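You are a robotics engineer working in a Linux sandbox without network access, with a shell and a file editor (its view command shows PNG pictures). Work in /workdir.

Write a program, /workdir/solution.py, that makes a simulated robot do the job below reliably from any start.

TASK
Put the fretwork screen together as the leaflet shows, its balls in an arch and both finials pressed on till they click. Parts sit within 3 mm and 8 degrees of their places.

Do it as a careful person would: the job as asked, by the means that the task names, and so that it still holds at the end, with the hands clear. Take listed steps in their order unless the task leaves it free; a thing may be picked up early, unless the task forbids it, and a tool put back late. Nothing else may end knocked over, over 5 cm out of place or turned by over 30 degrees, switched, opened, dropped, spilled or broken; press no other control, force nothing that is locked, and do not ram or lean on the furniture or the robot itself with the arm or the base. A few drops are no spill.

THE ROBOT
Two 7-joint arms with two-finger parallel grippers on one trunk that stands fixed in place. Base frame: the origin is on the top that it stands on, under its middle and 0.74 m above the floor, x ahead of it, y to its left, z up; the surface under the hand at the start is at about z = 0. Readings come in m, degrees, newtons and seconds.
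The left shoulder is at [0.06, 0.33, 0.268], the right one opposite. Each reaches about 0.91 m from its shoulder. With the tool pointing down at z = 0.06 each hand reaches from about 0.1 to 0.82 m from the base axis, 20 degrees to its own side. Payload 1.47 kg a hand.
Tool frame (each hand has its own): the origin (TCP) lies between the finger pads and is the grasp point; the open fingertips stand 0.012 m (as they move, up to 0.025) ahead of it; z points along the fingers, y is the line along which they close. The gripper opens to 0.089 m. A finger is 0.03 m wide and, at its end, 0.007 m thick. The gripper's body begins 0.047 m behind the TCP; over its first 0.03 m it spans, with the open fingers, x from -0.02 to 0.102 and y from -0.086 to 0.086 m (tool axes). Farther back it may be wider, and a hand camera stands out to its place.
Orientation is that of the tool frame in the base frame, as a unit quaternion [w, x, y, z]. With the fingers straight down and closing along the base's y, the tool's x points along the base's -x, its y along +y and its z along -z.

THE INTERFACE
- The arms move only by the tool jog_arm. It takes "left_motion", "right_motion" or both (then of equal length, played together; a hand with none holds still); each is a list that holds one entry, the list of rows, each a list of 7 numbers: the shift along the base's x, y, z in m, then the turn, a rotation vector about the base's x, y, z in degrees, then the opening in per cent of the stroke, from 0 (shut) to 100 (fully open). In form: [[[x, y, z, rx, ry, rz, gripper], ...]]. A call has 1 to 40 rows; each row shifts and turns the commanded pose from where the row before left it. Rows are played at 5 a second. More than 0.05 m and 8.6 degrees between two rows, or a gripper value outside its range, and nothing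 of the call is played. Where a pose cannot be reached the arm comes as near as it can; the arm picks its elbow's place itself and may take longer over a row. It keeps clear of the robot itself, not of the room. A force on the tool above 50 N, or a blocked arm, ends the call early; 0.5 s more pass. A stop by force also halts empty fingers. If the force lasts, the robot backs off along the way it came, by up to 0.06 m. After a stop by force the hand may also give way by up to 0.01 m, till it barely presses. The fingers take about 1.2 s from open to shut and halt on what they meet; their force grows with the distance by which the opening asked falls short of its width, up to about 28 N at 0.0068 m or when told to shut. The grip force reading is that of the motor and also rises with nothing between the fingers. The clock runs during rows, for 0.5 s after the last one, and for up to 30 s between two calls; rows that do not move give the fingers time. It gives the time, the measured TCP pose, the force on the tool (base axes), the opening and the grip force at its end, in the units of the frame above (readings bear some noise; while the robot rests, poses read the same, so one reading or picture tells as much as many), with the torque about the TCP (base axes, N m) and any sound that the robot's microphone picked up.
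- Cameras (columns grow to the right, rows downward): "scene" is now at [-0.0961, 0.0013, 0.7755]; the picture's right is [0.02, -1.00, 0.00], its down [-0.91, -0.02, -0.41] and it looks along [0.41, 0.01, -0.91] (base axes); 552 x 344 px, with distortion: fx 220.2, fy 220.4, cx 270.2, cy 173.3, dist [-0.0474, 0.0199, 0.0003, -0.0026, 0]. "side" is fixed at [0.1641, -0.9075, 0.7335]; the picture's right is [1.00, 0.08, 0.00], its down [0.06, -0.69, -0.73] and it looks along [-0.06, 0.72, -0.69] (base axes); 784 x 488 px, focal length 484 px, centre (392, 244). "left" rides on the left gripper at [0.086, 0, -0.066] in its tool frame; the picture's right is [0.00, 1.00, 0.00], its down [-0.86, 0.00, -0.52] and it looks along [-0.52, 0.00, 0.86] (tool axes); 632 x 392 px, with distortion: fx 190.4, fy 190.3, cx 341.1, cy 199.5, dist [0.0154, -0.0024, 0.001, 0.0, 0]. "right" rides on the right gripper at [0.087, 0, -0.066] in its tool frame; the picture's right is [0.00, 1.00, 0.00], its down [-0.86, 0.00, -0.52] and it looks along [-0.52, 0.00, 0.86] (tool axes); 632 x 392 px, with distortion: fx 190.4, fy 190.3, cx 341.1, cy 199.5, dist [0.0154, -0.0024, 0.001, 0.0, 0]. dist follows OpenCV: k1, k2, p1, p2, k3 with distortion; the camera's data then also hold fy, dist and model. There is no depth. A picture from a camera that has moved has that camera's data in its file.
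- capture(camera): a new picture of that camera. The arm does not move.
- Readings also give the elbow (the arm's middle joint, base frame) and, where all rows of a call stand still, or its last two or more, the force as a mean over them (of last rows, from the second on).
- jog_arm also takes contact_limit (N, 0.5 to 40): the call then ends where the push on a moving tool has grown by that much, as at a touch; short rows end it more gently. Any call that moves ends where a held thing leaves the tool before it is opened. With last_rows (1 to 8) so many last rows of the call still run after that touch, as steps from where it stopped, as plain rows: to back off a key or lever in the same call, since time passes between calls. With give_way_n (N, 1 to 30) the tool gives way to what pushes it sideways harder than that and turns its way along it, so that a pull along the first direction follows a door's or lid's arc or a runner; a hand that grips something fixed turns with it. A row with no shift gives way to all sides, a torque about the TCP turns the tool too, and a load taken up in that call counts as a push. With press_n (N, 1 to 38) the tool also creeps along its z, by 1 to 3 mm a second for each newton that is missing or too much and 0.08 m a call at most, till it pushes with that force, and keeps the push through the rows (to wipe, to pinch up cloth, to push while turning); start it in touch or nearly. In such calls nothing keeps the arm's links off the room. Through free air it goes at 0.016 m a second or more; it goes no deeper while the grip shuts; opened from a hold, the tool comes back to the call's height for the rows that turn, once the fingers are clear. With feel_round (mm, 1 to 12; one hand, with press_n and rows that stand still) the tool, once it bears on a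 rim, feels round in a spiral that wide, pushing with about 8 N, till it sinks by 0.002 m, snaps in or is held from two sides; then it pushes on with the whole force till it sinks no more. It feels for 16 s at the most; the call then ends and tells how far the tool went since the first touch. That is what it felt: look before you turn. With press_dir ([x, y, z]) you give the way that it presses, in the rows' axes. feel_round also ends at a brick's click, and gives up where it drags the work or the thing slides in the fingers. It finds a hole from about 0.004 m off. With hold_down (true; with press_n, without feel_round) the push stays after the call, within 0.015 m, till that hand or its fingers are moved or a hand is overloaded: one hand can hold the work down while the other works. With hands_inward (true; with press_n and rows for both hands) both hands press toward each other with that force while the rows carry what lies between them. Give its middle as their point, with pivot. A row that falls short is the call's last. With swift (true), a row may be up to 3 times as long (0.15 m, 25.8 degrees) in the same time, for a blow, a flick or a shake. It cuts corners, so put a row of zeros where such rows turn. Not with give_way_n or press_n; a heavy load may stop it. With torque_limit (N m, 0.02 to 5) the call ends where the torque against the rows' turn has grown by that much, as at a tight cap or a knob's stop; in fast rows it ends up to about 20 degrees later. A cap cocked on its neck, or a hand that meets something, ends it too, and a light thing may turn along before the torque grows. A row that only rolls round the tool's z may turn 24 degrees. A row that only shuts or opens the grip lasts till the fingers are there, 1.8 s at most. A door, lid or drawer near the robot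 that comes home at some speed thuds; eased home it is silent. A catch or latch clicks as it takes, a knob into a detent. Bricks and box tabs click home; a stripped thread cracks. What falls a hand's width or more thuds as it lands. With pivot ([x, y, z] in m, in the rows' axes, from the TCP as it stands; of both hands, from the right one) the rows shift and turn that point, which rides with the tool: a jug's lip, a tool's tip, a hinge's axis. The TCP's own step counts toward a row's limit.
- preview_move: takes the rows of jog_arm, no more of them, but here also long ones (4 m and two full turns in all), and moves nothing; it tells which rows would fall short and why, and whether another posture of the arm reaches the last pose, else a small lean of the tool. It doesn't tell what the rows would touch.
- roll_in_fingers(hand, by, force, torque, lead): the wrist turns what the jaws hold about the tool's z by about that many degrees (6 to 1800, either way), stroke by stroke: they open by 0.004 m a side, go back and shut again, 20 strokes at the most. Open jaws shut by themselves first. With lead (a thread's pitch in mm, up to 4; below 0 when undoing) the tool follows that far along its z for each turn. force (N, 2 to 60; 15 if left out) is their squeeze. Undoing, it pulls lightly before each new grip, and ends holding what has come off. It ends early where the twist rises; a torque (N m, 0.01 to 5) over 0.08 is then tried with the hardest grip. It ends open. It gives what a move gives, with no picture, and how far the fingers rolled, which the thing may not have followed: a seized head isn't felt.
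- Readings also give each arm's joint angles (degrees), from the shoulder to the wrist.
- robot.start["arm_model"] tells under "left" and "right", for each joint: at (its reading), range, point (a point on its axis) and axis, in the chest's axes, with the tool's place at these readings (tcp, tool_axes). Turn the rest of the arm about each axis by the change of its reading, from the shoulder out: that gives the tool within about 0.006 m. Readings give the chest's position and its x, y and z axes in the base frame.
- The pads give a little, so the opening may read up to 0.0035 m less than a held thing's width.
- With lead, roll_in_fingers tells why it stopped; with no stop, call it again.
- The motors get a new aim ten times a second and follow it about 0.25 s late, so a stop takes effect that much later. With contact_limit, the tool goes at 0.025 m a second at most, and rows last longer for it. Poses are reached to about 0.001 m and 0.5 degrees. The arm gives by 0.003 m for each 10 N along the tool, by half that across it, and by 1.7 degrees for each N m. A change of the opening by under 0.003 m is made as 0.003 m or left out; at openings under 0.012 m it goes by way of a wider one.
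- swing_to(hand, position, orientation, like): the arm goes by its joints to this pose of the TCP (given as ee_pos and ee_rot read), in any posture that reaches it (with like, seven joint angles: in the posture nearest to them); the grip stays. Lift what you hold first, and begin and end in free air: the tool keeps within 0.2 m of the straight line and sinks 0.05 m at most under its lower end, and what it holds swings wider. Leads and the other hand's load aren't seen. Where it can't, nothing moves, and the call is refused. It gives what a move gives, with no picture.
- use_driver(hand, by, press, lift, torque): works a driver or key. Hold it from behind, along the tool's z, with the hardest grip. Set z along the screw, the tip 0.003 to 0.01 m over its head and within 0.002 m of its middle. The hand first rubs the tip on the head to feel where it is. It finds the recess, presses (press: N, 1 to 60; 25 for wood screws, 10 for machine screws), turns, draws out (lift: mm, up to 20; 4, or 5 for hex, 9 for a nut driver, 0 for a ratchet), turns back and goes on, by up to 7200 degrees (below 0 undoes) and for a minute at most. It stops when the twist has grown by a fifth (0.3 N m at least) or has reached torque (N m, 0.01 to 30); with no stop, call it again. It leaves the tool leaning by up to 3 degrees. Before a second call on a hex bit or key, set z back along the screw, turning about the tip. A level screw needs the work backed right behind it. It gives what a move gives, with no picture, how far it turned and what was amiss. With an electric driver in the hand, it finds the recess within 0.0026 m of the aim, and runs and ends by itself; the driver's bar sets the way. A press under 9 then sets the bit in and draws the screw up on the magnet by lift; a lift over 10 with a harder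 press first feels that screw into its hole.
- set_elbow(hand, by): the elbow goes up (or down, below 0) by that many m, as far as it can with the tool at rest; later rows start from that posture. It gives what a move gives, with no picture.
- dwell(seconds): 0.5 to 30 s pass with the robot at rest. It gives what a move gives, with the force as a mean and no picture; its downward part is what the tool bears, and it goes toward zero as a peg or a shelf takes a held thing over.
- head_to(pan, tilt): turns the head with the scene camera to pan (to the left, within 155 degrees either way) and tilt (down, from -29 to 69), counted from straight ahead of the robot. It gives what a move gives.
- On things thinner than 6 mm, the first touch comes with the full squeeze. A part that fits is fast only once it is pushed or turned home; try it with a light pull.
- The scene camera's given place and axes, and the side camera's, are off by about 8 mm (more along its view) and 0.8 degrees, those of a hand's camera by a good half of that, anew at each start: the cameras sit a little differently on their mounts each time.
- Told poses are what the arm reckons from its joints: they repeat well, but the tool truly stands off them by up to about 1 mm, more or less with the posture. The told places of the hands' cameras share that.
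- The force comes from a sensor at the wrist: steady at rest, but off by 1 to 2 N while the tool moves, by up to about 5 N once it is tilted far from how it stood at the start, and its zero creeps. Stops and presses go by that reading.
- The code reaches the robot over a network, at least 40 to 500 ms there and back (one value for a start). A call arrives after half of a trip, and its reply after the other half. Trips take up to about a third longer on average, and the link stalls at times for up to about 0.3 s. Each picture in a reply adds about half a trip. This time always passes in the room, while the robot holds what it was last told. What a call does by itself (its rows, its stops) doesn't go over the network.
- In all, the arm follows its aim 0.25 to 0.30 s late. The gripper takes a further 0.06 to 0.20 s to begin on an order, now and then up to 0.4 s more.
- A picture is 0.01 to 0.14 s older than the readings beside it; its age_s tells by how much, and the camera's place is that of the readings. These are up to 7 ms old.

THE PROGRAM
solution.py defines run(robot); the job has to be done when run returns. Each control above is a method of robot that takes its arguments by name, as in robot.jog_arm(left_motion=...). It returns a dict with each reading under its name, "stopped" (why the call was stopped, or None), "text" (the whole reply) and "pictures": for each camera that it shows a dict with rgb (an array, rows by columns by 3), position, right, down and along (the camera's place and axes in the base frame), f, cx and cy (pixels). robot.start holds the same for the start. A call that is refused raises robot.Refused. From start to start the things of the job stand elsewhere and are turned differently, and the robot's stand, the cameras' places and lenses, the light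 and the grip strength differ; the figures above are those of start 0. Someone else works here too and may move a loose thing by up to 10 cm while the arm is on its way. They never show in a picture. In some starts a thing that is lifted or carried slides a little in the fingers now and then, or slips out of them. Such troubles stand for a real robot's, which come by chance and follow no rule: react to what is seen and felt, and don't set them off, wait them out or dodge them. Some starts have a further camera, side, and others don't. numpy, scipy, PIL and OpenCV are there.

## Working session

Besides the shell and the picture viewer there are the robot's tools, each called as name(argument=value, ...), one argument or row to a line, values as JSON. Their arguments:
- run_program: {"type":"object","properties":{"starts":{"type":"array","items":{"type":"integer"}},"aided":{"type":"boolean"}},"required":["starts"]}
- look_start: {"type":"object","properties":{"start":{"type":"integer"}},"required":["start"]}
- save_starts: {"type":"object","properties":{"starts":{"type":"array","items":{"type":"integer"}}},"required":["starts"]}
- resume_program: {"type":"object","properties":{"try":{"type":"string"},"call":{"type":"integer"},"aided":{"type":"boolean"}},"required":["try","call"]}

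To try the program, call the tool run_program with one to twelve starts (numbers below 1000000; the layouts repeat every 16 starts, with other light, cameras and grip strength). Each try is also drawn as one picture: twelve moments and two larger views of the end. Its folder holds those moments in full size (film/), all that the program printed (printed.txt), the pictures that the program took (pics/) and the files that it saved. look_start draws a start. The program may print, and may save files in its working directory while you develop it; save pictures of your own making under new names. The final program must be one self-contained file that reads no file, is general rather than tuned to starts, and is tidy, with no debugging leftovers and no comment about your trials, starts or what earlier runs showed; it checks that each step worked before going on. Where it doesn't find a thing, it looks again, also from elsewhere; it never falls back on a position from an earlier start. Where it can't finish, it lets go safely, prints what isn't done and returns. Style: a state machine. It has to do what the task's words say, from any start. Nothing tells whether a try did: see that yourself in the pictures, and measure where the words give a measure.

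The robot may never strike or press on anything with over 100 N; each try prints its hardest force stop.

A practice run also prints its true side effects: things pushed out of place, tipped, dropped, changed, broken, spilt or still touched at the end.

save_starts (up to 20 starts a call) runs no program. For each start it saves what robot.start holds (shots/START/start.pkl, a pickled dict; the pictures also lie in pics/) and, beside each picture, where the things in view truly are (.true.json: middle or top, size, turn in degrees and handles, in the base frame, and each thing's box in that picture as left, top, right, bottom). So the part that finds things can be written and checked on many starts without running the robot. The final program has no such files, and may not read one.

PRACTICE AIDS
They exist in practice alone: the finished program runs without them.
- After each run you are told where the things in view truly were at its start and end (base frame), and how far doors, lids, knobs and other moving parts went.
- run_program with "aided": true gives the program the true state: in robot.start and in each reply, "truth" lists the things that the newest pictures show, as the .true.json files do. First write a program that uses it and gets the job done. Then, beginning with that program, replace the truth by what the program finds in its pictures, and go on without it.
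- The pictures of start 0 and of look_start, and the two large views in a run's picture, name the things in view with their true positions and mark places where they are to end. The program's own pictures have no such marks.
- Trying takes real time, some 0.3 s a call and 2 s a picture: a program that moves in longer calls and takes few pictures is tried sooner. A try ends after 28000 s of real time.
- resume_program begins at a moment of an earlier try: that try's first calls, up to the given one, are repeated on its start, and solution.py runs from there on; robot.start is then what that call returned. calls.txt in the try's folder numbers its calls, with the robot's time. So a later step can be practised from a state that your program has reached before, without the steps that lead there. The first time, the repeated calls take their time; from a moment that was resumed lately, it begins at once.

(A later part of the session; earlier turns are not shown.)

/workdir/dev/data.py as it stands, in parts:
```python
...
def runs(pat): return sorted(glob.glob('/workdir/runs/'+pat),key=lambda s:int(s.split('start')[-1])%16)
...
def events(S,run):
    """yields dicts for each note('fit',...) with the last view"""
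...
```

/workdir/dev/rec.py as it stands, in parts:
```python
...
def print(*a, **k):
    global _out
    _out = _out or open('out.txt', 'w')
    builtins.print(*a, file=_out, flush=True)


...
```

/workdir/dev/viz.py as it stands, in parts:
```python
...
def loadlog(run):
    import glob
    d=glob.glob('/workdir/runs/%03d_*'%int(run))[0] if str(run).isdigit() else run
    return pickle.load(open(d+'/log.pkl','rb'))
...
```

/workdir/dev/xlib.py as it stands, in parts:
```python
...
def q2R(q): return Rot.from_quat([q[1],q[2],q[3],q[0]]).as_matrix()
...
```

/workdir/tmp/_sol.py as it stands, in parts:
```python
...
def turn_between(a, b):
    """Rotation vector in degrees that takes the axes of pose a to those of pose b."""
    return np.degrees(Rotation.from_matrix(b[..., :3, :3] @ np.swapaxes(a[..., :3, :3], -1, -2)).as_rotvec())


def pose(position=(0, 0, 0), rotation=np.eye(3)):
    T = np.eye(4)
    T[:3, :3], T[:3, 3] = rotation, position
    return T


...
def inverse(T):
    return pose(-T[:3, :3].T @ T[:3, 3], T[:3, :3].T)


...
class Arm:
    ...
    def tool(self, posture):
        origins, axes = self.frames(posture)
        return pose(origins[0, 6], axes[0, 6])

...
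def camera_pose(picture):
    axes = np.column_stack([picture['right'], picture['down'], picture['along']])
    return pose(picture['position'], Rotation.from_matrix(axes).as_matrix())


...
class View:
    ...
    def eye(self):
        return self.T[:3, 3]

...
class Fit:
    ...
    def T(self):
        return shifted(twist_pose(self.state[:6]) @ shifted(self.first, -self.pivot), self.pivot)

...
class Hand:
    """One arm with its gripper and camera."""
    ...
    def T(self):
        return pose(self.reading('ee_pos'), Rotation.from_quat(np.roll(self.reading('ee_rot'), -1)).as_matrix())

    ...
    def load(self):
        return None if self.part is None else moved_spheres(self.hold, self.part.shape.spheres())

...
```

View /workdir/tmp/o.png

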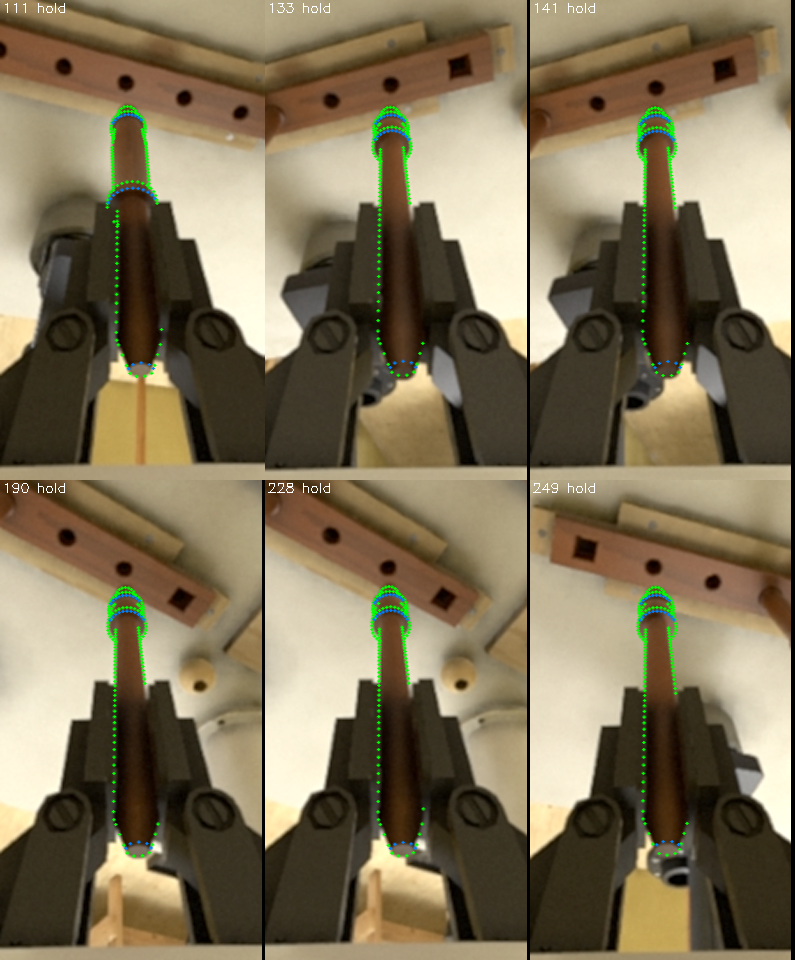

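```bash
cd /workdir && cat dev/xlib.py | head -60; python3 - <<'E'
import sys; sys.path.insert(0,'/workdir/dev')
from data import *
log=[x for x in loadlog('/workdir/runs/019_start0') if x[0]!='note']
for i in list(range(132,142))+list(range(228,234)):
    n,kw,r=log[i]
    print(i,n,len(kw.get('left_motion',[[]])[0]),kw.get('contact_limit'),r.get('left_ee_pos'),r.get('left_ee_rot'),r.get('left_wrist_force'),r.get('left_torque'),r.get('left_finger_gap'),r.get('left_grasp_force'))
print(log[137][2]['text'])
E
```

```text
import numpy as np, time, pickle
from scipy.spatial.transform import Rotation as Rot
np.set_printoptions(suppress=True,precision=4,linewidth=200)
def q2R(q): return Rot.from_quat([q[1],q[2],q[3],q[0]]).as_matrix()
def R2q(R):
    x,y,z,w=Rot.from_matrix(R).as_quat(); return [float(w),float(x),float(y),float(z)]
def rv(v): return Rot.from_rotvec(np.radians(v)).as_matrix()
DOWN=np.diag([-1.,1,-1])
def ori(yaw=0,pitch=0,roll=0):
    # pitch>0: fingers point forward (away from the camera side)
    return rv([0,0,yaw])@rv([0,-pitch,0])@rv([roll,0,0])@DOWN
class X:
    def __init__(s,robot):
        s.r=robot; s.last=robot.start; s.g={'left':100,'right':100}; s.log=[]; s.cmd={h:s.pose(h) for h in s.g}; s.n=0
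    def pose(s,h): return np.array(s.last[h+'_ee_pos']),q2R(s.last[h+'_ee_rot'])
    def rows(s,h,p,R,g=None,step=0.04,ang=8):
        p0,R0=s.cmd[h]
        if p is None: p=p0
        if R is None: R=R0
        d=np.array(p)-p0; w=np.degrees(Rot.from_matrix(R@R0.T).as_rotvec())
        n=max(1,int(np.ceil(max(np.linalg.norm(d)/step,np.linalg.norm(w)/ang)-1e-9)))
        if g is not None: s.g[h]=g
        s.cmd[h]=(np.array(p,float),R)
        return [[*map(float,d/n),*map(float,w/n),float(s.g[h])]]*n
    def note(s,tag,r):
        s.last=r; s.log.append((tag,{k:v for k,v in r.items() if k!='pictures'}))
        return r
    def show(s,tag,h,r):
        pp,RR=s.pose(h); p,R=s.cmd[h]
        known=('clock','left_','right_','chest','head','truth','pictures','text','stopped','left joints allow','right joints allow')
        print(s.n,tag,h,'t',r['clock'],'stop',r['stopped'],'pos',pp,'err',np.round((pp-p)*1000,1),np.round(np.degrees(Rot.from_matrix(RR@R.T).as_rotvec()),1),'F',r[h+'_wrist_force'],'T',r[h+'_torque'],'gap',r[h+'_finger_gap'],r[h+'_grasp_force'],'q',np.round(r[h+'_joint angles']).astype(int).tolist(),{k:v for k,v in r.items() if not k.startswith(known)})
    def move(s,h,p=None,R=None,g=None,step=0.04,ang=8,extra=0,**kw):
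        rows=s.rows(h,p,R,g,step,ang)+[[0,0,0,0,0,0,s.g[h]]]*extra
        while rows:
            r=s.note('move',s.r.jog_arm(**{h+'_motion':[rows[:40]]},**kw)); s.n+=1; rows=rows[40:]
            s.show('move',h,r)
            if r['stopped'] or 'press_n' in kw: s.cmd[h]=s.pose(h); break
        return r
    def by(s,h,d,**kw): return s.move(h,s.cmd[h][0]+np.array(d),**kw)
    def swing(s,h,p,R,like=None):
        try: r=s.note('swing',s.r.swing_to(hand=h,position=list(map(float,p)),orientation=R2q(R),**({'like':list(map(float,like))} if like is not None else {})))
        except s.r.Refused as e: s.n+=1; print('refused',e); return None
        s.n+=1; s.cmd[h]=(np.array(p,float),R); s.show('swing',h,r); return r
    def cap(s,c):
        r=s.r.capture(camera=c); s.n+=1; print(s.n,'cap',c); s.log.append(('cap',c,{k:v for k,v in s.last.items() if k!='pictures'},r)); return r
    def save(s): pickle.dump(s.log,open('log.pkl','wb'))
    def truth(s,name):
        return [t for t in s.cap('scene')['truth'] if name in t['name']]
def campose(cpos,look,up):
    """tool pose that puts the hand camera at cpos looking along look; picture's up ~ up"""
    a=np.array(look,float); a/=np.linalg.norm(a); d=-np.array(up,float); d-=a*(d@a); d/=np.linalg.norm(d); r=np.cross(d,a)
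    C=np.array([[0,1,0],[-.856,0,-.517],[-.517,0,.856]]).T
    R=np.array([r,d,a]).T@C.T
    R=Rot.from_matrix(R).as_matrix()
    return np.array(cpos)-R@np.array([.0865,0,-.066]),R
132 jog_arm 1 None [0.1921, -0.0997, 0.2221] [-0.001, 0.992, -0.125, 0.001] [0.2, -0.2, -0.3] [0.02, 0.04, 0.0] 0.012 27.7
133 capture 0 None None None None None None None
134 jog_arm 8 None [0.1914, -0.1005, 0.1677] [0.002, 0.991, -0.13, 0.01] [0.2, -0.4, -0.5] [0.05, 0.04, -0.01] 0.012 28.0
135 jog_arm 2 None [0.1914, -0.0992, 0.1677] [0.002, 0.991, -0.13, 0.01] [0.2, -0.5, -0.4] [0.07, 0.03, -0.01] 0.012 27.8
136 jog_arm 2 None [0.1925, -0.1005, 0.1667] [0.002, 0.992, -0.125, 0.006] [0.0, -0.3, -0.5] [0.04, 0.0, 0.0] 0.012 28.3
137 jog_arm 14 14.0 [0.1922, -0.1, 0.1601] [0.002, 0.992, -0.125, 0.008] [0.1, -0.2, 0.4] [0.06, 0.06, -0.01] 0.012 27.8
138 jog_arm 9 None [0.1923, -0.0997, 0.2225] [0.0, 0.992, -0.125, 0.004] [0.3, -0.3, -0.5] [0.04, 0.06, -0.01] 0.012 27.9
139 jog_arm 2 None [0.1922, -0.0997, 0.222] [-0.002, 0.992, -0.13, 0.008] [0.1, -0.2, -0.6] [0.03, 0.03, -0.02] 0.012 27.9
140 jog_arm 1 None [0.1922, -0.0996, 0.222] [-0.002, 0.992, -0.13, 0.007] [0.1, -0.2, -0.5] [0.02, 0.03, -0.01] 0.012 28.3
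141 capture 0 None None None None None None None
228 capture 0 None None None None None None None
229 jog_arm 8 None [0.1905, -0.1003, 0.1668] [0.002, 0.965, 0.26, 0.006] [0.5, 0.0, -0.3] [-0.01, 0.08, 0.0] 0.0116 28.3
230 jog_arm 2 None [0.1906, -0.1004, 0.1671] [0.002, 0.965, 0.26, 0.006] [0.4, -0.1, -0.2] [0.0, 0.08, 0.0] 0.0116 27.7
231 jog_arm 2 None [0.1905, -0.1005, 0.167] [0.0, 0.965, 0.26, 0.012] [0.3, 0.1, -0.4] [-0.02, 0.06, 0.0] 0.0116 27.8
232 jog_arm 14 14.0 [0.1905, -0.0995, 0.141] [0.001, 0.964, 0.265, 0.009] [0.3, 0.8, 2.2] [0.1, 0.07, -0.01] 0.0116 27.5
233 jog_arm 2 None [0.1905, -0.1008, 0.14] [0.0, 0.964, 0.265, 0.005] [0.3, 0.1, -0.3] [-0.02, 0.06, 0.0] 0.0256 0.1
clock: 276.3
left_ee_pos: [0.1922, -0.1, 0.1601]
left_ee_rot: [0.002, 0.992, -0.125, 0.008]
left_wrist_force: [0.1, -0.2, 0.4]
left_torque: [0.06, 0.06, -0.01]
left_finger_gap: 0.012
left_grasp_force: 27.8
left_joint angles: [46.2, 33.3, 40.8, 91.1, 155.7, -64.1, -101.4]
left_elbow: [0.1692, 0.1663, 0.491]
right_ee_pos: [0.0222, -0.3222, 1.0517]
right_ee_rot: [0.089, 0.482, -0.05, 0.87]
right_wrist_force: [-0.8, -0.4, 0.0]
right_torque: [0.01, -0.01, 0.17]
right_finger_gap: 0.0887
right_grasp_force: 0.1
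right_joint angles: [-11.7, -46.9, 0.1, 54.8, -0.3, 50.1, 0.3]
right_elbow: [-0.114, -0.2939, 0.507]
left joints allow a turn about the tool's z of: [100.0, -290.0]
chest position: [0.0, -0.0001, 0.268]
chest axes: [[1.0, 0.0, 0.0], [0.0, 1.0, 0.0], [0.0, 0.0, 1.0]]
head pan, tilt: [0.1, 66.1]
stopped in row 9 (left hand): the force on the tool changed by as much as was asked; the commanded pose now lies on the row's line, as far along as the tool got
```

```bash
cd /workdir && cp solution.py tmp/solution_019.py && cat > dev/e8.py <<'E'
def run(robot):
    h='left'; last=robot.start
    def play(rows,**kw):
        nonlocal last
        last=robot.jog_arm(left_motion=[[[*map(float,r),0.] for r in rows]],**kw); return last
    def pos(): return np.array(last['left_ee_pos'])
    R0=q2R([0.0,0.992,-0.125,0.0]); 
    def goto(p):
        for _ in range(3):
            d=p-pos(); w=np.degrees(Rot.from_matrix(R0@q2R(last['left_ee_rot']).T).as_rotvec())
            if np.linalg.norm(d)<.0004 and np.linalg.norm(w)<.24: break
            play([np.r_[d,w],np.zeros(6)])
    f=open('out.txt','w')
    for dy in (0,-1.5,1.5):
        for dx in (-4,-3,-2,-1,0,1,2,3,4):
            p=np.array([0.1917+dx/1000,-0.1+dy/1000,0.167]); goto(p); a=pos(); w=np.degrees(Rot.from_matrix(q2R(last['left_ee_rot'])@R0.T).as_rotvec())
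            r=play([[0,0,-.002,0,0,0]]*10,contact_limit=14)
            w2=np.degrees(Rot.from_matrix(q2R(last['left_ee_rot'])@R0.T).as_rotvec())
            print(dx,dy,'start',(1000*(a-p)).round(1),w.round(1),'end',(1000*(pos()-p)).round(1),w2.round(1),bool(r['stopped']),r['left_wrist_force'],r['left_torque'],file=f,flush=True)
            play([[0,0,(0.167-pos()[2])/3,0,0,0]]*3)
E
cat dev/xlib.py dev/e8.py > solution.py
```

```text
(no output)
```

resume_program(
  try="019_start0",
  call=136,
  aided=true,
)

```text
start 0: the program ran to its end; ended at 474 s after 129 calls; force stops 0; side effects: fw spindle0 is still touched; picture: runs/020_start0/film.png
truly, at the start (base frame, m): low spindle middle [0.205, 0.377, 0.086], turned -82.0 degrees; maple ball middle [0.11, -0.024, 0.016], turned -161.0 degrees; middle spindle middle [0.189, 0.496, 0.086], turned -82.0 degrees; maple ball middle [0.128, -0.219, 0.016], turned -135.0 degrees; high spindle middle [0.213, 0.317, 0.086], turned -82.0 degrees; maple ball middle [0.219, -0.42, 0.028], turned -123.0 degrees; middle spindle middle [0.197, 0.436, 0.086], turned -82.0 degrees; maple ball middle [0.36, -0.559, 0.017], turned -100.0 degrees; low spindle middle [0.276, 0.416, 0.086], turned -82.0 degrees; maple ball middle [0.132, -0.528, 0.016], turned 92.0 degrees; end post middle [0.266, 0.491, 0.095], turned -82.0 degrees; end post middle [0.285, 0.342, 0.095], turned -82.0 degrees; top rail middle [0.327, -0.015, 0.009], turned 85.0 degrees; acorn finial middle [0.242, -0.533, 0.012], turned 28.0 degrees; acorn finial middle [0.323, -0.312, 0.012], turned 139.0 degrees; leaflet middle [0.484, -0.329, 0.133], turned -89.0 degrees
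truly, at the end (base frame, m): low spindle middle [0.19, -0.096, 0.113], turned -159.0 degrees; maple ball middle [0.409, -0.042, 0.016], turned -85.0 degrees; middle spindle middle [0.189, 0.496, 0.086], turned -82.0 degrees; maple ball middle [0.128, -0.219, 0.016], turned -135.0 degrees; high spindle middle [0.19, 0.0, 0.086], turned -129.0 degrees; maple ball middle [0.219, -0.42, 0.028], turned -123.0 degrees; middle spindle middle [0.197, 0.436, 0.086], turned -82.0 degrees; maple ball middle [0.36, -0.559, 0.017], turned -100.0 degrees; low spindle middle [0.276, 0.416, 0.086], turned -82.0 degrees; maple ball middle [0.132, -0.528, 0.016], turned 92.0 degrees; end post middle [0.266, 0.491, 0.095], turned -82.0 degrees; end post middle [0.286, 0.342, 0.095], turned -82.0 degrees; top rail middle [0.327, -0.015, 0.009], turned 85.0 degrees; acorn finial middle [0.242, -0.533, 0.012], turned 28.0 degrees; acorn finial middle [0.323, -0.312, 0.012], turned 139.0 degrees; bottom rail middle [0.19, 0.0, 0.013], turned -90.0 degrees
```

```bash
cd /workdir && cat runs/020_start0/out.txt
```

```text
-4 0 start [-0.1  0.7  0.4] [-0.4 -0.1 -0. ] end [  0.4   0.9 -20. ] [-0.3  0.3  0.1] False [0.4, -0.1, -0.4] [0.04, 0.02, -0.01]
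-3 0 start [ 0.2 -0.5 -0.1] [-0.4 -0.2  0. ] end [  0.2  -0.1 -20.7] [-0.4 -0.2  0. ] False [0.2, -0.3, -0.3] [0.04, 0.04, -0.01]
-2 0 start [0.2 0.2 0.6] [-0.  -0.2  0. ] end [ -0.1   0.  -19.9] [-0.  -0.2  0. ] False [0.3, -0.5, -0.5] [0.02, 0.06, 0.0]
-1 0 start [ 0.  -0.1  0. ] [-0.  -0.2  0. ] end [  0.6  -0.1 -20.1] [ 0.1 -0.   0. ] False [0.0, -0.6, -0.5] [0.02, 0.08, -0.01]
0 0 start [-0.2 -0.4 -0.2] [ 0.1 -0.  -0.6] end [ -0.1  -0.3 -20. ] [ 0.1 -0.  -0.6] False [0.3, -0.3, -0.2] [-0.01, 0.06, 0.0]
1 0 start [ 0.1 -0.3 -0.2] [ 0.1 -0.   0. ] end [  0.5  -0.1 -20.2] [0.  0.2 0.1] False [-0.6, -0.6, 0.1] [-0.01, 0.19, 0.0]
2 0 start [ 0.2  0.1 -0.3] [ 0.1 -0.   0.1] end [ -0.1  -0.1 -19.6] [ 0.1 -0.   0. ] False [0.0, -0.4, -0.1] [-0.02, 0.09, 0.0]
3 0 start [0.1 0.1 0.2] [ 0.1 -0.   0.1] end [ -0.4  -0.5 -19.9] [ 0.1 -0.   0.1] False [0.3, -0.8, 0.1] [-0.02, 0.07, 0.0]
4 0 start [0.5 0.3 0.5] [ 0.3 -0.3  0.2] end [  0.3  -0.1 -19. ] [ 0.1 -0.   0.2] False [-1.4, -1.1, 3.0] [-0.12, 0.2, 0.0]
-4 -1.5 start [-0.6  0.   0.6] [ 0.2 -0.3 -0.2] end [-0.1 -0.6 -6.6] [ 0.2 -0.3 -0.2] True [0.4, -0.1, 0.5] [0.04, 0.05, 0.0]
-3 -1.5 start [-0.2  0.5  0.8] [-0.  -0.3  0.1] end [ 0.4  0.4 -7.1] [-0.1 -0.5  0.1] True [0.6, 0.0, 0.6] [0.07, 0.03, -0.01]
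-2 -1.5 start [-0.3  0.4  0.1] [0.5 0.2 0.1] end [ 0.6 -0.5 -7. ] [0.5 0.1 0.1] True [0.6, -0.1, 0.5] [0.03, -0.03, 0.0]
-1 -1.5 start [ 0.2  0.1 -0.5] [-0.1  0.2 -0.5] end [ 0.6 -0.4 -7. ] [-0.1  0.2 -0.5] True [0.5, 0.0, 0.5] [0.05, 0.04, -0.01]
0 -1.5 start [ 0.7  0.7 -0.5] [ 0.5  0.2 -0.5] end [ 1.  -0.5 -7.3] [ 0.5  0.3 -0.5] True [0.2, 0.0, 0.8] [0.01, 0.04, -0.01]
1 -1.5 start [-0.1  0.  -0.5] [-0.1  0.2 -0. ] end [ 0.4 -1.  -7.4] [-0.1  0.2 -0. ] True [0.3, 0.1, 0.5] [0.03, 0.05, 0.0]
2 -1.5 start [ 0.4 -0.1 -0.1] [-0.1  0.2  0.1] end [ 0.  -0.3 -7.5] [ 0.1 -0.   0.1] True [0.7, 0.0, 0.6] [0.01, 0.02, 0.0]
3 -1.5 start [-0.5  0.5 -0.4] [0.  0.1 0.1] end [ 0.1  0.5 -7.7] [ 0.1 -0.   0.1] True [0.8, -0.1, 0.6] [0.01, -0.02, -0.01]
4 -1.5 start [0.3 0.  0. ] [-0.5  0.1  0.1] end [ 1.  -0.1 -7.9] [-0.3  0.   0. ] True [0.5, 0.4, 0.3] [0.03, 0.01, 0.0]
-4 1.5 start [ 0.9  0.6 -0.3] [0.1 0.1 0.1] end [ 1.   0.2 -7.5] [0.1 0.1 0.1] True [0.3, 0.3, 0.1] [0.01, 0.06, 0.0]
-3 1.5 start [ 0.   0.5 -0.1] [0.1 0.1 0.1] end [ 0.5 -0.1 -7.5] [-0.1  0.  -0.5] True [0.4, 0.3, 0.3] [0.03, 0.06, -0.01]
-2 1.5 start [-0.4  0.4  0.2] [-0.2  0.   0.1] end [ 0.3 -0.4 -7.9] [-0.2  0.   0.1] True [0.4, 0.2, -0.2] [-0.03, 0.07, -0.01]
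-1 1.5 start [-0.4 -0.2 -0.3] [ 0.1 -0.4 -0.3] end [-0.1 -1.  -7.9] [ 0.1 -0.2 -0.3] True [0.2, 0.3, 0.6] [-0.01, 0.08, -0.01]
0 1.5 start [ 0.  -0.2  0.2] [0.  0.2 0.1] end [ 0.9 -0.8 -8.1] [0.  0.2 0.1] True [0.4, 0.1, 0.5] [-0.01, 0.08, 0.0]
1 1.5 start [-0.3 -0.7  0.2] [ 0.3  0.2 -0.3] end [-0.6 -0.9 -8.9] [ 0.3  0.2 -0.3] True [0.4, 0.2, 0.2] [-0.01, 0.09, 0.0]
2 1.5 start [-0.3  0.3  0.9] [-0.2  0.1  0.1] end [ 0.7 -0.6 -8.7] [-0.1  0.1  0.1] True [0.3, 0.4, 0.2] [-0.02, 0.05, -0.01]
3 1.5 start [ 0.8  0.9 -0.2] [-0.3  0.2  0.1] end [ 1.1 -0.2 -8.9] [-0.2 -0.3  0.1] True [0.7, 0.3, 0.5] [-0.02, 0.04, 0.0]
4 1.5 start [ 0.7  0.9 -0.7] [ 0.2 -0.3 -0.3] end [ 0.8  0.3 -9.3] [ 0.1 -0.4 -0.2] True [0.7, 0.1, 0.7] [0.02, 0.11, 0.0]
```

```bash
cd /workdir && cat > tmp/a1.py <<'E'
import sys; sys.path.insert(0,'/workdir/dev')
from data import *
S=build.load()
ims=[]
for e in events(S,'/workdir/runs/019_start0'):
    if e['call'] in (111,133,141,190,228,249) and e['tag'] in('hold',):
        v=e['view']; h=e['hand']
        print(e['call'], 'view.tool',v.tool[:3,3], 'hand',h.T[:3,3], S.turn_between(v.tool,h.T), 'hold', (S.inverse(v.tool)@e['T'])[:3,3], 'prior',(S.inverse(v.tool)@e['extra'][0])[:3,3])
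        print('  corr',h.correction[:3,3],S.turn_between(np.eye(4),h.correction))
E
python3 tmp/a1.py
```

```text
111 view.tool [0.1932 0.0007 0.2227] hand [ 0.1909 -0.0002  0.2225] [ 0.0268 -0.0015 -0.0032] hold [-0.0018  0.0007  0.1348] prior [0.0004 0.     0.1356]
  corr [-0.0035  0.0013  0.0026] [-0.2923  0.3152  0.2879]
133 view.tool [ 0.1944 -0.0995  0.2223] hand [ 0.1921 -0.0997  0.2221] [-0.0006  0.1287 -0.0018] hold [-0.0028  0.0006  0.135 ] prior [-0.0001 -0.      0.1354]
  corr [-0.0035  0.0013  0.0026] [-0.2923  0.3152  0.2879]
141 view.tool [ 0.1947 -0.0994  0.222 ] hand [ 0.1922 -0.0996  0.222 ] [ 0.0783  0.1436 -0.022 ] hold [-0.0034  0.0008  0.1347] prior [-0.0028  0.0006  0.135 ]
  corr [-0.0035  0.0013  0.0026] [-0.2923  0.3152  0.2879]
190 view.tool [ 0.1941 -0.0971  0.2211] hand [ 0.1922 -0.0984  0.2212] [-0.0325  0.0374  0.0073] hold [-0.0041  0.0006  0.1348] prior [-0.0042  0.0009  0.1347]
  corr [-0.0035  0.0013  0.0026] [-0.2923  0.3152  0.2879]
228 view.tool [ 0.1951 -0.0977  0.2216] hand [ 0.193  -0.0987  0.2214] [-0.073   0.0598  0.051 ] hold [-0.0039  0.0004  0.1346] prior [-0.0036  0.0005  0.1346]
  corr [-0.0035  0.0013  0.0026] [-0.2923  0.3152  0.2879]
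249 view.tool [0.1929 0.1005 0.2228] hand [0.1904 0.0994 0.2228] [-0.0637  0.0656 -0.0602] hold [0.0001 0.0011 0.136 ] prior [0.    0.    0.136]
  corr [-0.0035  0.0013  0.0026] [-0.2923  0.3152  0.2879]
```

```bash
cd /workdir && cat > tmp/a2.py <<'E'
import sys; sys.path.insert(0,'/workdir/dev')
from data import *
S=build.load()
for run in runs('019_*')+runs('012_*'):
    log=loadlog(run); last=dict(log[0][2]); 
    def T(side): return S.pose(last[side+'_ee_pos'],S.Rotation.from_quat(np.roll(last[side+'_ee_rot'],-1)).as_matrix())
    m0={c:S.inverse(T(c))@S.camera_pose(last['pictures'][c]) for c in('left','right')}
    ds={'left':[],'right':[]}; prev=None
    for n,kw,r in log[1:]:
        if n=='note' or isinstance(r,str): continue
        if n=='capture':
            c=kw['camera']
            if c!='scene' and prev:
                m=S.inverse(T(c))@S.camera_pose(r['pictures'][c]); ds[c].append(np.r_[1000*(m-m0[c])[:3,3],S.turn_between(m0[c],m)])
        else: last.update(r); prev= n=='jog_arm' and len(list(kw.values())[0][0])==1
    for c in ds: print(run[-10:],c,m0[c][:3,3],len(ds[c]),np.mean(ds[c],0).round(2),np.std(ds[c],0).round(2))
print({k:v for k,v in log[0][2]['pictures']['left'].items() if k!='rgb'})
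print([{k:v for k,v in r['pictures']['left'].items() if k!='rgb'} for n,kw,r in log if n=='capture' and 'left' in r['pictures']][0])
print([list(r) for n,kw,r in log if n=='capture'][0])
E
python3 tmp/a2.py
```

```text
019_start0 left [ 0.0853  0.0003 -0.0667] 48 [ 1.66 -0.43 -0.17  0.04  0.05 -0.01] [0.8  0.65 0.18 0.05 0.06 0.04]
019_start0 right [ 0.0872  0.0007 -0.0669] 25 [-0.88 -0.8  -0.07  0.08  0.13  0.01] [0.78 0.66 0.35 0.05 0.06 0.05]
019_start3 left [ 0.0876 -0.0005 -0.0669] 26 [-1.38  0.63  0.09  0.02  0.01  0.01] [1.02 0.82 0.23 0.04 0.05 0.04]
019_start3 right [ 0.0858 -0.0007 -0.0673] 7 [ 0.9   0.91 -0.01 -0.   -0.    0.05] [0.66 0.68 0.19 0.04 0.03 0.04]
019_start5 left [ 0.0872  0.0008 -0.0672] 73 [-1.29 -1.14  0.29  0.06 -0.    0.04] [0.92 0.92 0.35 0.04 0.05 0.04]
019_start5 right [ 0.0871 -0.0012 -0.0673] 55 [-0.94  1.52  0.07 -0.06 -0.    0.08] [0.81 0.76 0.22 0.04 0.05 0.04]
019_start8 left [ 0.0858  0.0012 -0.0667] 70 [ 0.82 -1.4  -0.11 -0.07  0.07 -0.01] [0.84 0.81 0.22 0.07 0.06 0.05]
019_start8 right [ 0.0874 -0.0001 -0.0672] 68 [-1.23  0.05  0.16 -0.06  0.08  0.06] [0.73 0.7  0.31 0.07 0.06 0.05]
012_start1 left [ 0.0872  0.001  -0.0671] 18 [-1.22 -0.91  0.38  0.06 -0.08 -0.03] [0.79 0.92 0.23 0.05 0.06 0.03]
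012_start1 right [ 0.0866 -0.0009 -0.0672] 7 [-0.22  1.13  0.11  0.08  0.03  0.06] [0.81 0.7  0.16 0.07 0.07 0.05]
012_start9 left [ 0.0851 -0.0005 -0.0669] 12 [ 1.75  0.69 -0.19 -0.04 -0.01 -0.02] [0.82 0.85 0.31 0.05 0.05 0.05]
012_start9 right [ 0.0864  0.0011 -0.0672] 7 [ 0.08 -1.57 -0.04 -0.04 -0.02  0.01] [0.69 0.76 0.18 0.04 0.05 0.04]
12_start10 left [ 0.0864  0.001  -0.0669] 22 [-0.35 -1.34  0.09 -0.07 -0.03 -0.02] [0.64 0.67 0.26 0.05 0.07 0.04]
12_start10 right [ 0.0869 -0.0003 -0.067 ] 7 [-0.69  0.39  0.13 -0.09 -0.06  0.04] [0.66 0.57 0.11 0.06 0.06 0.04]
12_start14 left [ 0.0859 -0.001  -0.0668] 26 [ 1.    1.05  0.06  0.02 -0.02  0.04] [0.51 0.6  0.21 0.04 0.05 0.05]
12_start14 right [ 0.0862  0.0004 -0.0668] 23 [ 0.05 -0.51 -0.04 -0.02  0.01 -0.03] [0.59 0.51 0.29 0.05 0.04 0.06]
{'position': array([0.3721, 0.0647, 0.4114]), 'right': array([0.0013, 1.    , 0.0005]), 'down': array([ 0.8561, -0.0014,  0.5168]), 'along': array([ 0.5168, -0.0003, -0.8561]), 'f': 190.4, 'cx': 341.1, 'cy': 199.5, 'fy': 190.3, 'dist': array([ 0.0154, -0.0024,  0.001 ,  0.    ,  0.    ]), 'model': 'radial', 'age_s': 0.109}
{'position': array([0.2204, 0.0017, 0.3214]), 'right': array([ 1.    , -0.0008,  0.0021]), 'down': array([-0.0018, -0.8644,  0.5028]), 'along': array([ 0.0014, -0.5028, -0.8644]), 'f': 190.4, 'cx': 341.1, 'cy': 199.5, 'fy': 190.3, 'dist': array([ 0.0154, -0.0024,  0.001 ,  0.    ,  0.    ]), 'model': 'radial', 'age_s': 0.117}
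['stopped', 'text', 'taken', 'truth', 'pictures']
```

```bash
cd /workdir && cat > tmp/a2.py <<'E'
import sys; sys.path.insert(0,'/workdir/dev')
from data import *
S=build.load()
for run in runs('019_*')+runs('012_*'):
    log=loadlog(run); last=dict(log[0][2]); 
    def T(side): return S.pose(last[side+'_ee_pos'],S.Rotation.from_quat(np.roll(last[side+'_ee_rot'],-1)).as_matrix())
    ds={c:[(T(c),S.camera_pose(last['pictures'][c]),last[c+'_joint angles'])] for c in('left','right')}; prev=None
    for n,kw,r in log[1:]:
        if n=='note' or isinstance(r,str): continue
        if n=='capture':
            c=kw['camera']
            if c!='scene' and prev: ds[c].append((T(c),S.camera_pose(r['pictures'][c]),last[c+'_joint angles']))
        else: last.update(r); prev= n=='jog_arm' and len(list(kw.values())[0][0])==1
    for c in ds:
        A=np.vstack([np.hstack([t[:3,:3],np.eye(3)]) for t,k,q in ds[c]]); b=np.concatenate([k[:3,3]-t[:3,3] for t,k,q in ds[c]])
        x=np.linalg.lstsq(A,b,rcond=None)[0]; res=(A@x-b).reshape(-1,3)
        print(run[-10:],c,len(ds[c]),(1000*x).round(2),(1000*res.std(0)).round(2),'start res',(1000*res[0]).round(2))
E
python3 tmp/a2.py
```

```text
019_start0 left 49 [ 86.48  -0.03 -66.14   1.08   0.3    0.68] [0.18 0.18 0.14] start res [-0.13 -0.03  0.15]
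019_start0 right 26 [ 86.45  -0.01 -66.3   -0.58   0.76   0.81] [0.15 0.16 0.18] start res [0.2  0.05 0.19]
019_start3 left 27 [ 86.46  -0.   -66.22  -1.17  -0.53   0.67] [0.16 0.17 0.14] start res [-0.04 -0.04 -0.01]
019_start3 right 8 [ 86.46  -0.03 -66.38   0.74  -0.69   0.92] [0.09 0.12 0.12] start res [ 0.08 -0.04  0.  ]
019_start5 left 74 [ 86.42  -0.01 -66.38  -1.01   0.99   0.62] [0.17 0.16 0.21] start res [-0.23  0.18 -0.2 ]
019_start5 right 56 [ 86.45  -0.03 -66.28  -0.45  -1.07   0.96] [0.15 0.14 0.16] start res [ 0.16  0.13 -0.03]
019_start8 left 71 [ 86.48  -0.01 -66.21   0.77   0.91   0.64] [0.17 0.18 0.15] start res [ 0.12 -0.27  0.12]
019_start8 right 69 [ 86.42  -0.01 -66.27  -0.95   0.22   0.85] [0.16 0.18 0.17] start res [ 0.03  0.29 -0.08]
012_start1 left 19 [ 86.48   0.01 -66.27  -0.87   0.9    0.57] [0.2  0.13 0.17] start res [-0.16 -0.09 -0.26]
012_start1 right 8 [ 86.48  -0.06 -66.04  -0.25  -0.99   1.12] [0.09 0.11 0.13] start res [-0.13 -0.18 -0.04]
012_start9 left 13 [ 86.35   0.05 -66.49   1.25  -0.51   0.44] [0.21 0.12 0.22] start res [-0.    0.04  0.04]
012_start9 right 8 [ 86.46  -0.03 -66.51  -0.17   1.1    0.71] [0.14 0.14 0.13] start res [-0.23 -0.06  0.02]
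12_start10 left 23 [ 86.43  -0.09 -66.2    0.07   1.02   0.62] [0.18 0.15 0.21] start res [ 0.03 -0.07 -0.08]
12_start10 right 8 [ 86.44   0.   -66.12  -0.72  -0.31   0.83] [0.18 0.1  0.1 ] start res [-0.26 -0.01 -0.05]
12_start14 left 27 [ 86.35  -0.07 -66.52   0.37  -0.89   0.22] [0.16 0.15 0.17] start res [-0.08  0.02 -0.07]
12_start14 right 24 [ 86.42   0.01 -66.27   0.49   0.53   0.65] [0.2  0.18 0.12] start res [0.27 0.13 0.12]
```

```bash
cd /workdir
python3 - <<'E'
import sys; sys.path.insert(0,'/workdir/dev')
from data import *
import collections
for run in runs('019_*'):
    log=[x for x in loadlog(run) if x[0]!='note']; last=dict(log[0][2]); seen=collections.Counter()
    for i,(n,kw,r) in enumerate(log):
        if isinstance(r,str):
            seen[r[:60]]+=1
            if seen[r[:60]] in (1,2,8,20,40): print(run[-7:],i,n,kw['hand'],'from',np.round(last[kw['hand']+'_joint angles']),last[kw['hand']+'_ee_pos'],'to',np.round(kw['like']),np.round(kw['position'],3),r[:330])
        elif n!='capture': last.update(r)
    print(seen)
E
```

```text
_start0 288 swing_to left from [ 54. -14.   9. 105. 103. -23. -69.] [0.4326, -0.0663, 0.5975] to [ 42. -16.  15. 122.  60.  21. -12.] [ 0.348 -0.161  0.449] it found no way there; nothing moved
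_start0 289 swing_to left from [ 54. -14.   9. 105. 103. -23. -69.] [0.4326, -0.0663, 0.5975] to [ 43. -23.  12. 120.  62.  25. -16.] [ 0.326 -0.14   0.533] it found no way there; nothing moved
_start0 296 swing_to left from [ 54. -14.   9. 105. 103. -24. -69.] [0.4324, -0.0673, 0.5975] to [ 39. -37.  -2. 132.  19.  67.  43.] [0.306 0.058 0.377] it found no way there; nothing moved
_start0 344 swing_to left from [ -9. -21.  64. 101. 111. -11. -42.] [0.4016, -0.1303, 0.6089] to [ 10. -50.  25. 131.  46.  52.  20.] [ 0.312 -0.005  0.488] it found no way there; nothing moved
_start0 390 swing_to left from [-77.  28. 141. 127. 114. -42. -66.] [0.4344, 0.0594, 0.3595] to [ -32.   36.  100.  107.   24.   34. -132.] [ 0.35  -0.201  0.458] it found no way there; nothing moved
Counter({'it found no way there; nothing moved': 116})
_start3 96 swing_to left from [100. -15. -35. 121. 101. -14.  43.] [0.4222, -0.0994, 0.4165] to [ 91.  -6. -19. 108.  31.  35.  36.] [ 0.205 -0.251  0.448] it found no way there; nothing moved
_start3 97 swing_to left from [100. -15. -35. 121. 101. -14.  43.] [0.4222, -0.0994, 0.4165] to [ 98.  -5. -28. 116.  52.  25.  66.] [ 0.251 -0.248  0.393] it found no way there; nothing moved
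_start3 104 swing_to left from [100. -15. -35. 121. 101. -14.  43.] [0.4217, -0.0995, 0.4163] to [107.  -4. -38. 116.  53.  25.  65.] [ 0.256 -0.248  0.385] it found no way there; nothing moved
_start3 171 swing_to left from [ 98. -42. -32. 143. 144. -40. -13.] [0.2749, 0.0763, 0.263] to [108. -18. -38. 127.  74.  12.   7.] [ 0.288 -0.189  0.398] it found no way there; nothing moved
_start3 226 swing_to left from [114. -22. -43. 141. 112. -23.  -5.] [0.3243, -0.0321, 0.2326] to [115.  -7. -43. 126.  59.  20.  41.] [ 0.227 -0.222  0.321] it found no way there; nothing moved
Counter({'it found no way there; nothing moved': 53})
Counter()
_start8 518 swing_to right from [ -81.  -36.  112.  153. -142.  -54.  140.] [0.1255, -0.2434, 0.0425] to [ -94.  -29.  104.  143. -164.  -64.   33.] [ 0.185 -0.305  0.118] it found no way there; nothing moved
_start8 520 swing_to right from [-120.  -14.   84.  136. -142.  -58.   85.] [0.3382, -0.3766, 0.1547] to [ -80.   15.  133.  132. -161.  -41.  -66.] [ 0.192 -0.01   0.218] it found no way there; nothing moved
_start8 548 swing_to right from [ -95.   19.  121.  119. -105.  -82.  -80.] [0.2311, -0.0368, 0.5372] to [ -45.   21.  100.  115.  -65.   -8. -114.] [0.388 0.19  0.492] it found no way there; nothing moved
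Counter({'it found no way there; nothing moved': 8})
```

```bash
cd /workdir && sed -n 28,112p runs/019_start3/out.txt | cut -c1-200 | grep -v "swing refused"
```

```text
   small finial [0.2908 0.2021 0.0454] 1 0.32
   small ball [-0.0807  0.023   0.0165] 84 0.31
== choose None clock 90.8 cpu 34 call 63
== fetch ('high spindle', 0.0) clock 90.8 cpu 42 call 63
   take high spindle left style (0, 0) cost 48 opening 0.034 yaw -45 q [ 21. -66.  20. 164.  18.  81. -19.]
   sight high spindle q0.77 n136 moved [ 0.1 -0.1 -0.2] turned [ 0.2 -0.  -0.2]
   sight high spindle q0.78 n275 moved [-0.6  0.5 -0.2] turned [-0.2 -0.3  1.2]
== place ('high spindle', 0.0) clock 135.8 cpu 42 call 72
   set high spindle cost 0 drop 0.000 tool z [ 0. -0. -1.] x [ 0.96 -0.26  0.01] q [ -0. -30.  63. 129.  29.  69.  32.]
   hold high spindle q0.66  q0.66 n121 gap 0.0120 moved [ 0.3 -0.6  0.3] turned [-0.1  0.8 -0. ]
   rail q0.95 n207 moved [ 0.1 -0.3 -0.1] turned [-0.05 -0.01  0.04]
   lowered: short -0.0011 lateral [0.1 0.4] force [0.3 0.4 1.8]
== check ('high spindle', 0.0) clock 151.5 cpu 43 call 81
   check high spindle q0.60 n138 off [-0.8 -0.6 -1.2]
== choose ('high spindle', 0.0) clock 151.5 cpu 43 call 82
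== fetch ('low spindle', -0.1) clock 151.5 cpu 44 call 82
   take low spindle left style (0, 0) cost 49 opening 0.034 yaw -150 q [ 68. -38. -21. 152. 166. -64.  87.]
   sight low spindle q0.81 n142 moved [ 1.   0.1 -0.1] turned [-0.3 -0.3 -0.8]
   sight low spindle q0.76 n285 moved [ 0.1  0.3 -0.2] turned [-0.1 -0.1 -0.1]
== place ('low spindle', -0.1) clock 170.2 cpu 45 call 93
Setback: the left hand cannot get there
== recover ('low spindle', -0.1) clock 175.4 cpu 46 call 99
== place ('low spindle', -0.1) clock 177.1 cpu 46 call 100
Setback: the left hand cannot get there
== recover ('low spindle', -0.1) clock 177.1 cpu 46 call 106
== place ('low spindle', -0.1) clock 181.9 cpu 47 call 108
Setback: the left hand cannot get there
== recover ('low spindle', -0.1) clock 181.9 cpu 47 call 114
== put_aside ('low spindle', -0.1) clock 186.7 cpu 47 call 116
   aside low spindle [0.184 0.254 0.006] -> [0.184 0.254 0.006]
   set low spindle cost 171 drop 0.000 tool z [ 0.   -0.01 -1.  ] x [-1.    0.02 -0.  ] q [ 64. -38. -18. 150. 168. -67.  53.]
   hold low spindle q0.70  q0.70 n125 gap 0.0120 moved [-0.  -0.6  0.1] turned [-0.1  0.   0. ]
Setback: the left hand did not get through: it fell short
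== recover None clock 193.7 cpu 47 call 123
== put_aside None clock 196.9 cpu 47 call 125
   aside low spindle [0.184 0.254 0.006] -> [0.184 0.254 0.006]
   set low spindle cost 297 drop -0.000 tool z [ 0.   -0.01 -1.  ] x [-1.    0.02 -0.  ] q [ 57. -38. -14. 150. 170. -67.  49.]
   hold low spindle q0.71  q0.71 n125 gap 0.0120 moved [-0.  -0.1  0.1] turned [-0.1 -0.   0. ]
Setback: the left hand did not get through: it fell short
== recover None clock 200.6 cpu 48 call 129
== put_aside None clock 203.6 cpu 48 call 131
   aside low spindle [0.184 0.254 0.006] -> [0.184 0.254 0.006]
   set low spindle cost 419 drop -0.000 tool z [ 0.   -0.01 -1.  ] x [-1.    0.02 -0.  ] q [ 56. -37. -14. 150. 171. -67.  47.]
   hold low spindle q0.71  q0.71 n125 gap 0.0120 moved [-0.  -0.   0.1] turned [-0.  0.  0.]
Setback: the left hand did not get through: it fell short
== recover None clock 207.2 cpu 48 call 135
== put_aside None clock 210.3 cpu 48 call 137
   aside low spindle [0.184 0.254 0.006] -> [0.184 0.254 0.006]
   set low spindle cost 539 drop 0.000 tool z [ 0.   -0.01 -1.  ] x [-1.    0.02 -0.  ] q [ 55. -38. -14. 150. 171. -66.  47.]
   hold low spindle q0.69  q0.69 n125 gap 0.0120 moved [-0.  -0.   0.1] turned [-0. -0.  0.]
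   lowered: short 0.0078 lateral [-0.   0.6] force [ 0.7 -0.2  0. ]
== choose None clock 222.5 cpu 48 call 146
== search None clock 222.5 cpu 48 call 146
   review middle spindle [0.176 0.314 0.085] q0.77
   review low spindle [0.254 0.292 0.086] q0.84
   review post [0.263 0.218 0.095] q0.63
   review post [0.246 0.367 0.095] q0.75
   review middle spindle [0.169 0.374 0.085] q0.82
   review block [0.217 0.288 0.013] q0.83
   upright low spindle [0.1832 0.2544] [np.float64(0.76), np.float64(0.69), np.float64(0.62), np.float64(0.06)] 87
== choose None clock 240.7 cpu 49 call 158
== fetch ('low spindle', -0.1) clock 240.7 cpu 51 call 158
   take low spindle left style (0, 0) cost 48 opening 0.034 yaw 75 q [ 98. -50. -35. 154. 153. -72. -22.]
   sight low spindle q0.81 n141 moved [ 0.  -0.9 -0.2] turned [-0.1  0.   0. ]
   sight low spindle q0.77 n285 moved [ 0.  -0.3 -0.3] turned [0. 0. 3.]
== place ('low spindle', -0.1) clock 256.5 cpu 51 call 167
```

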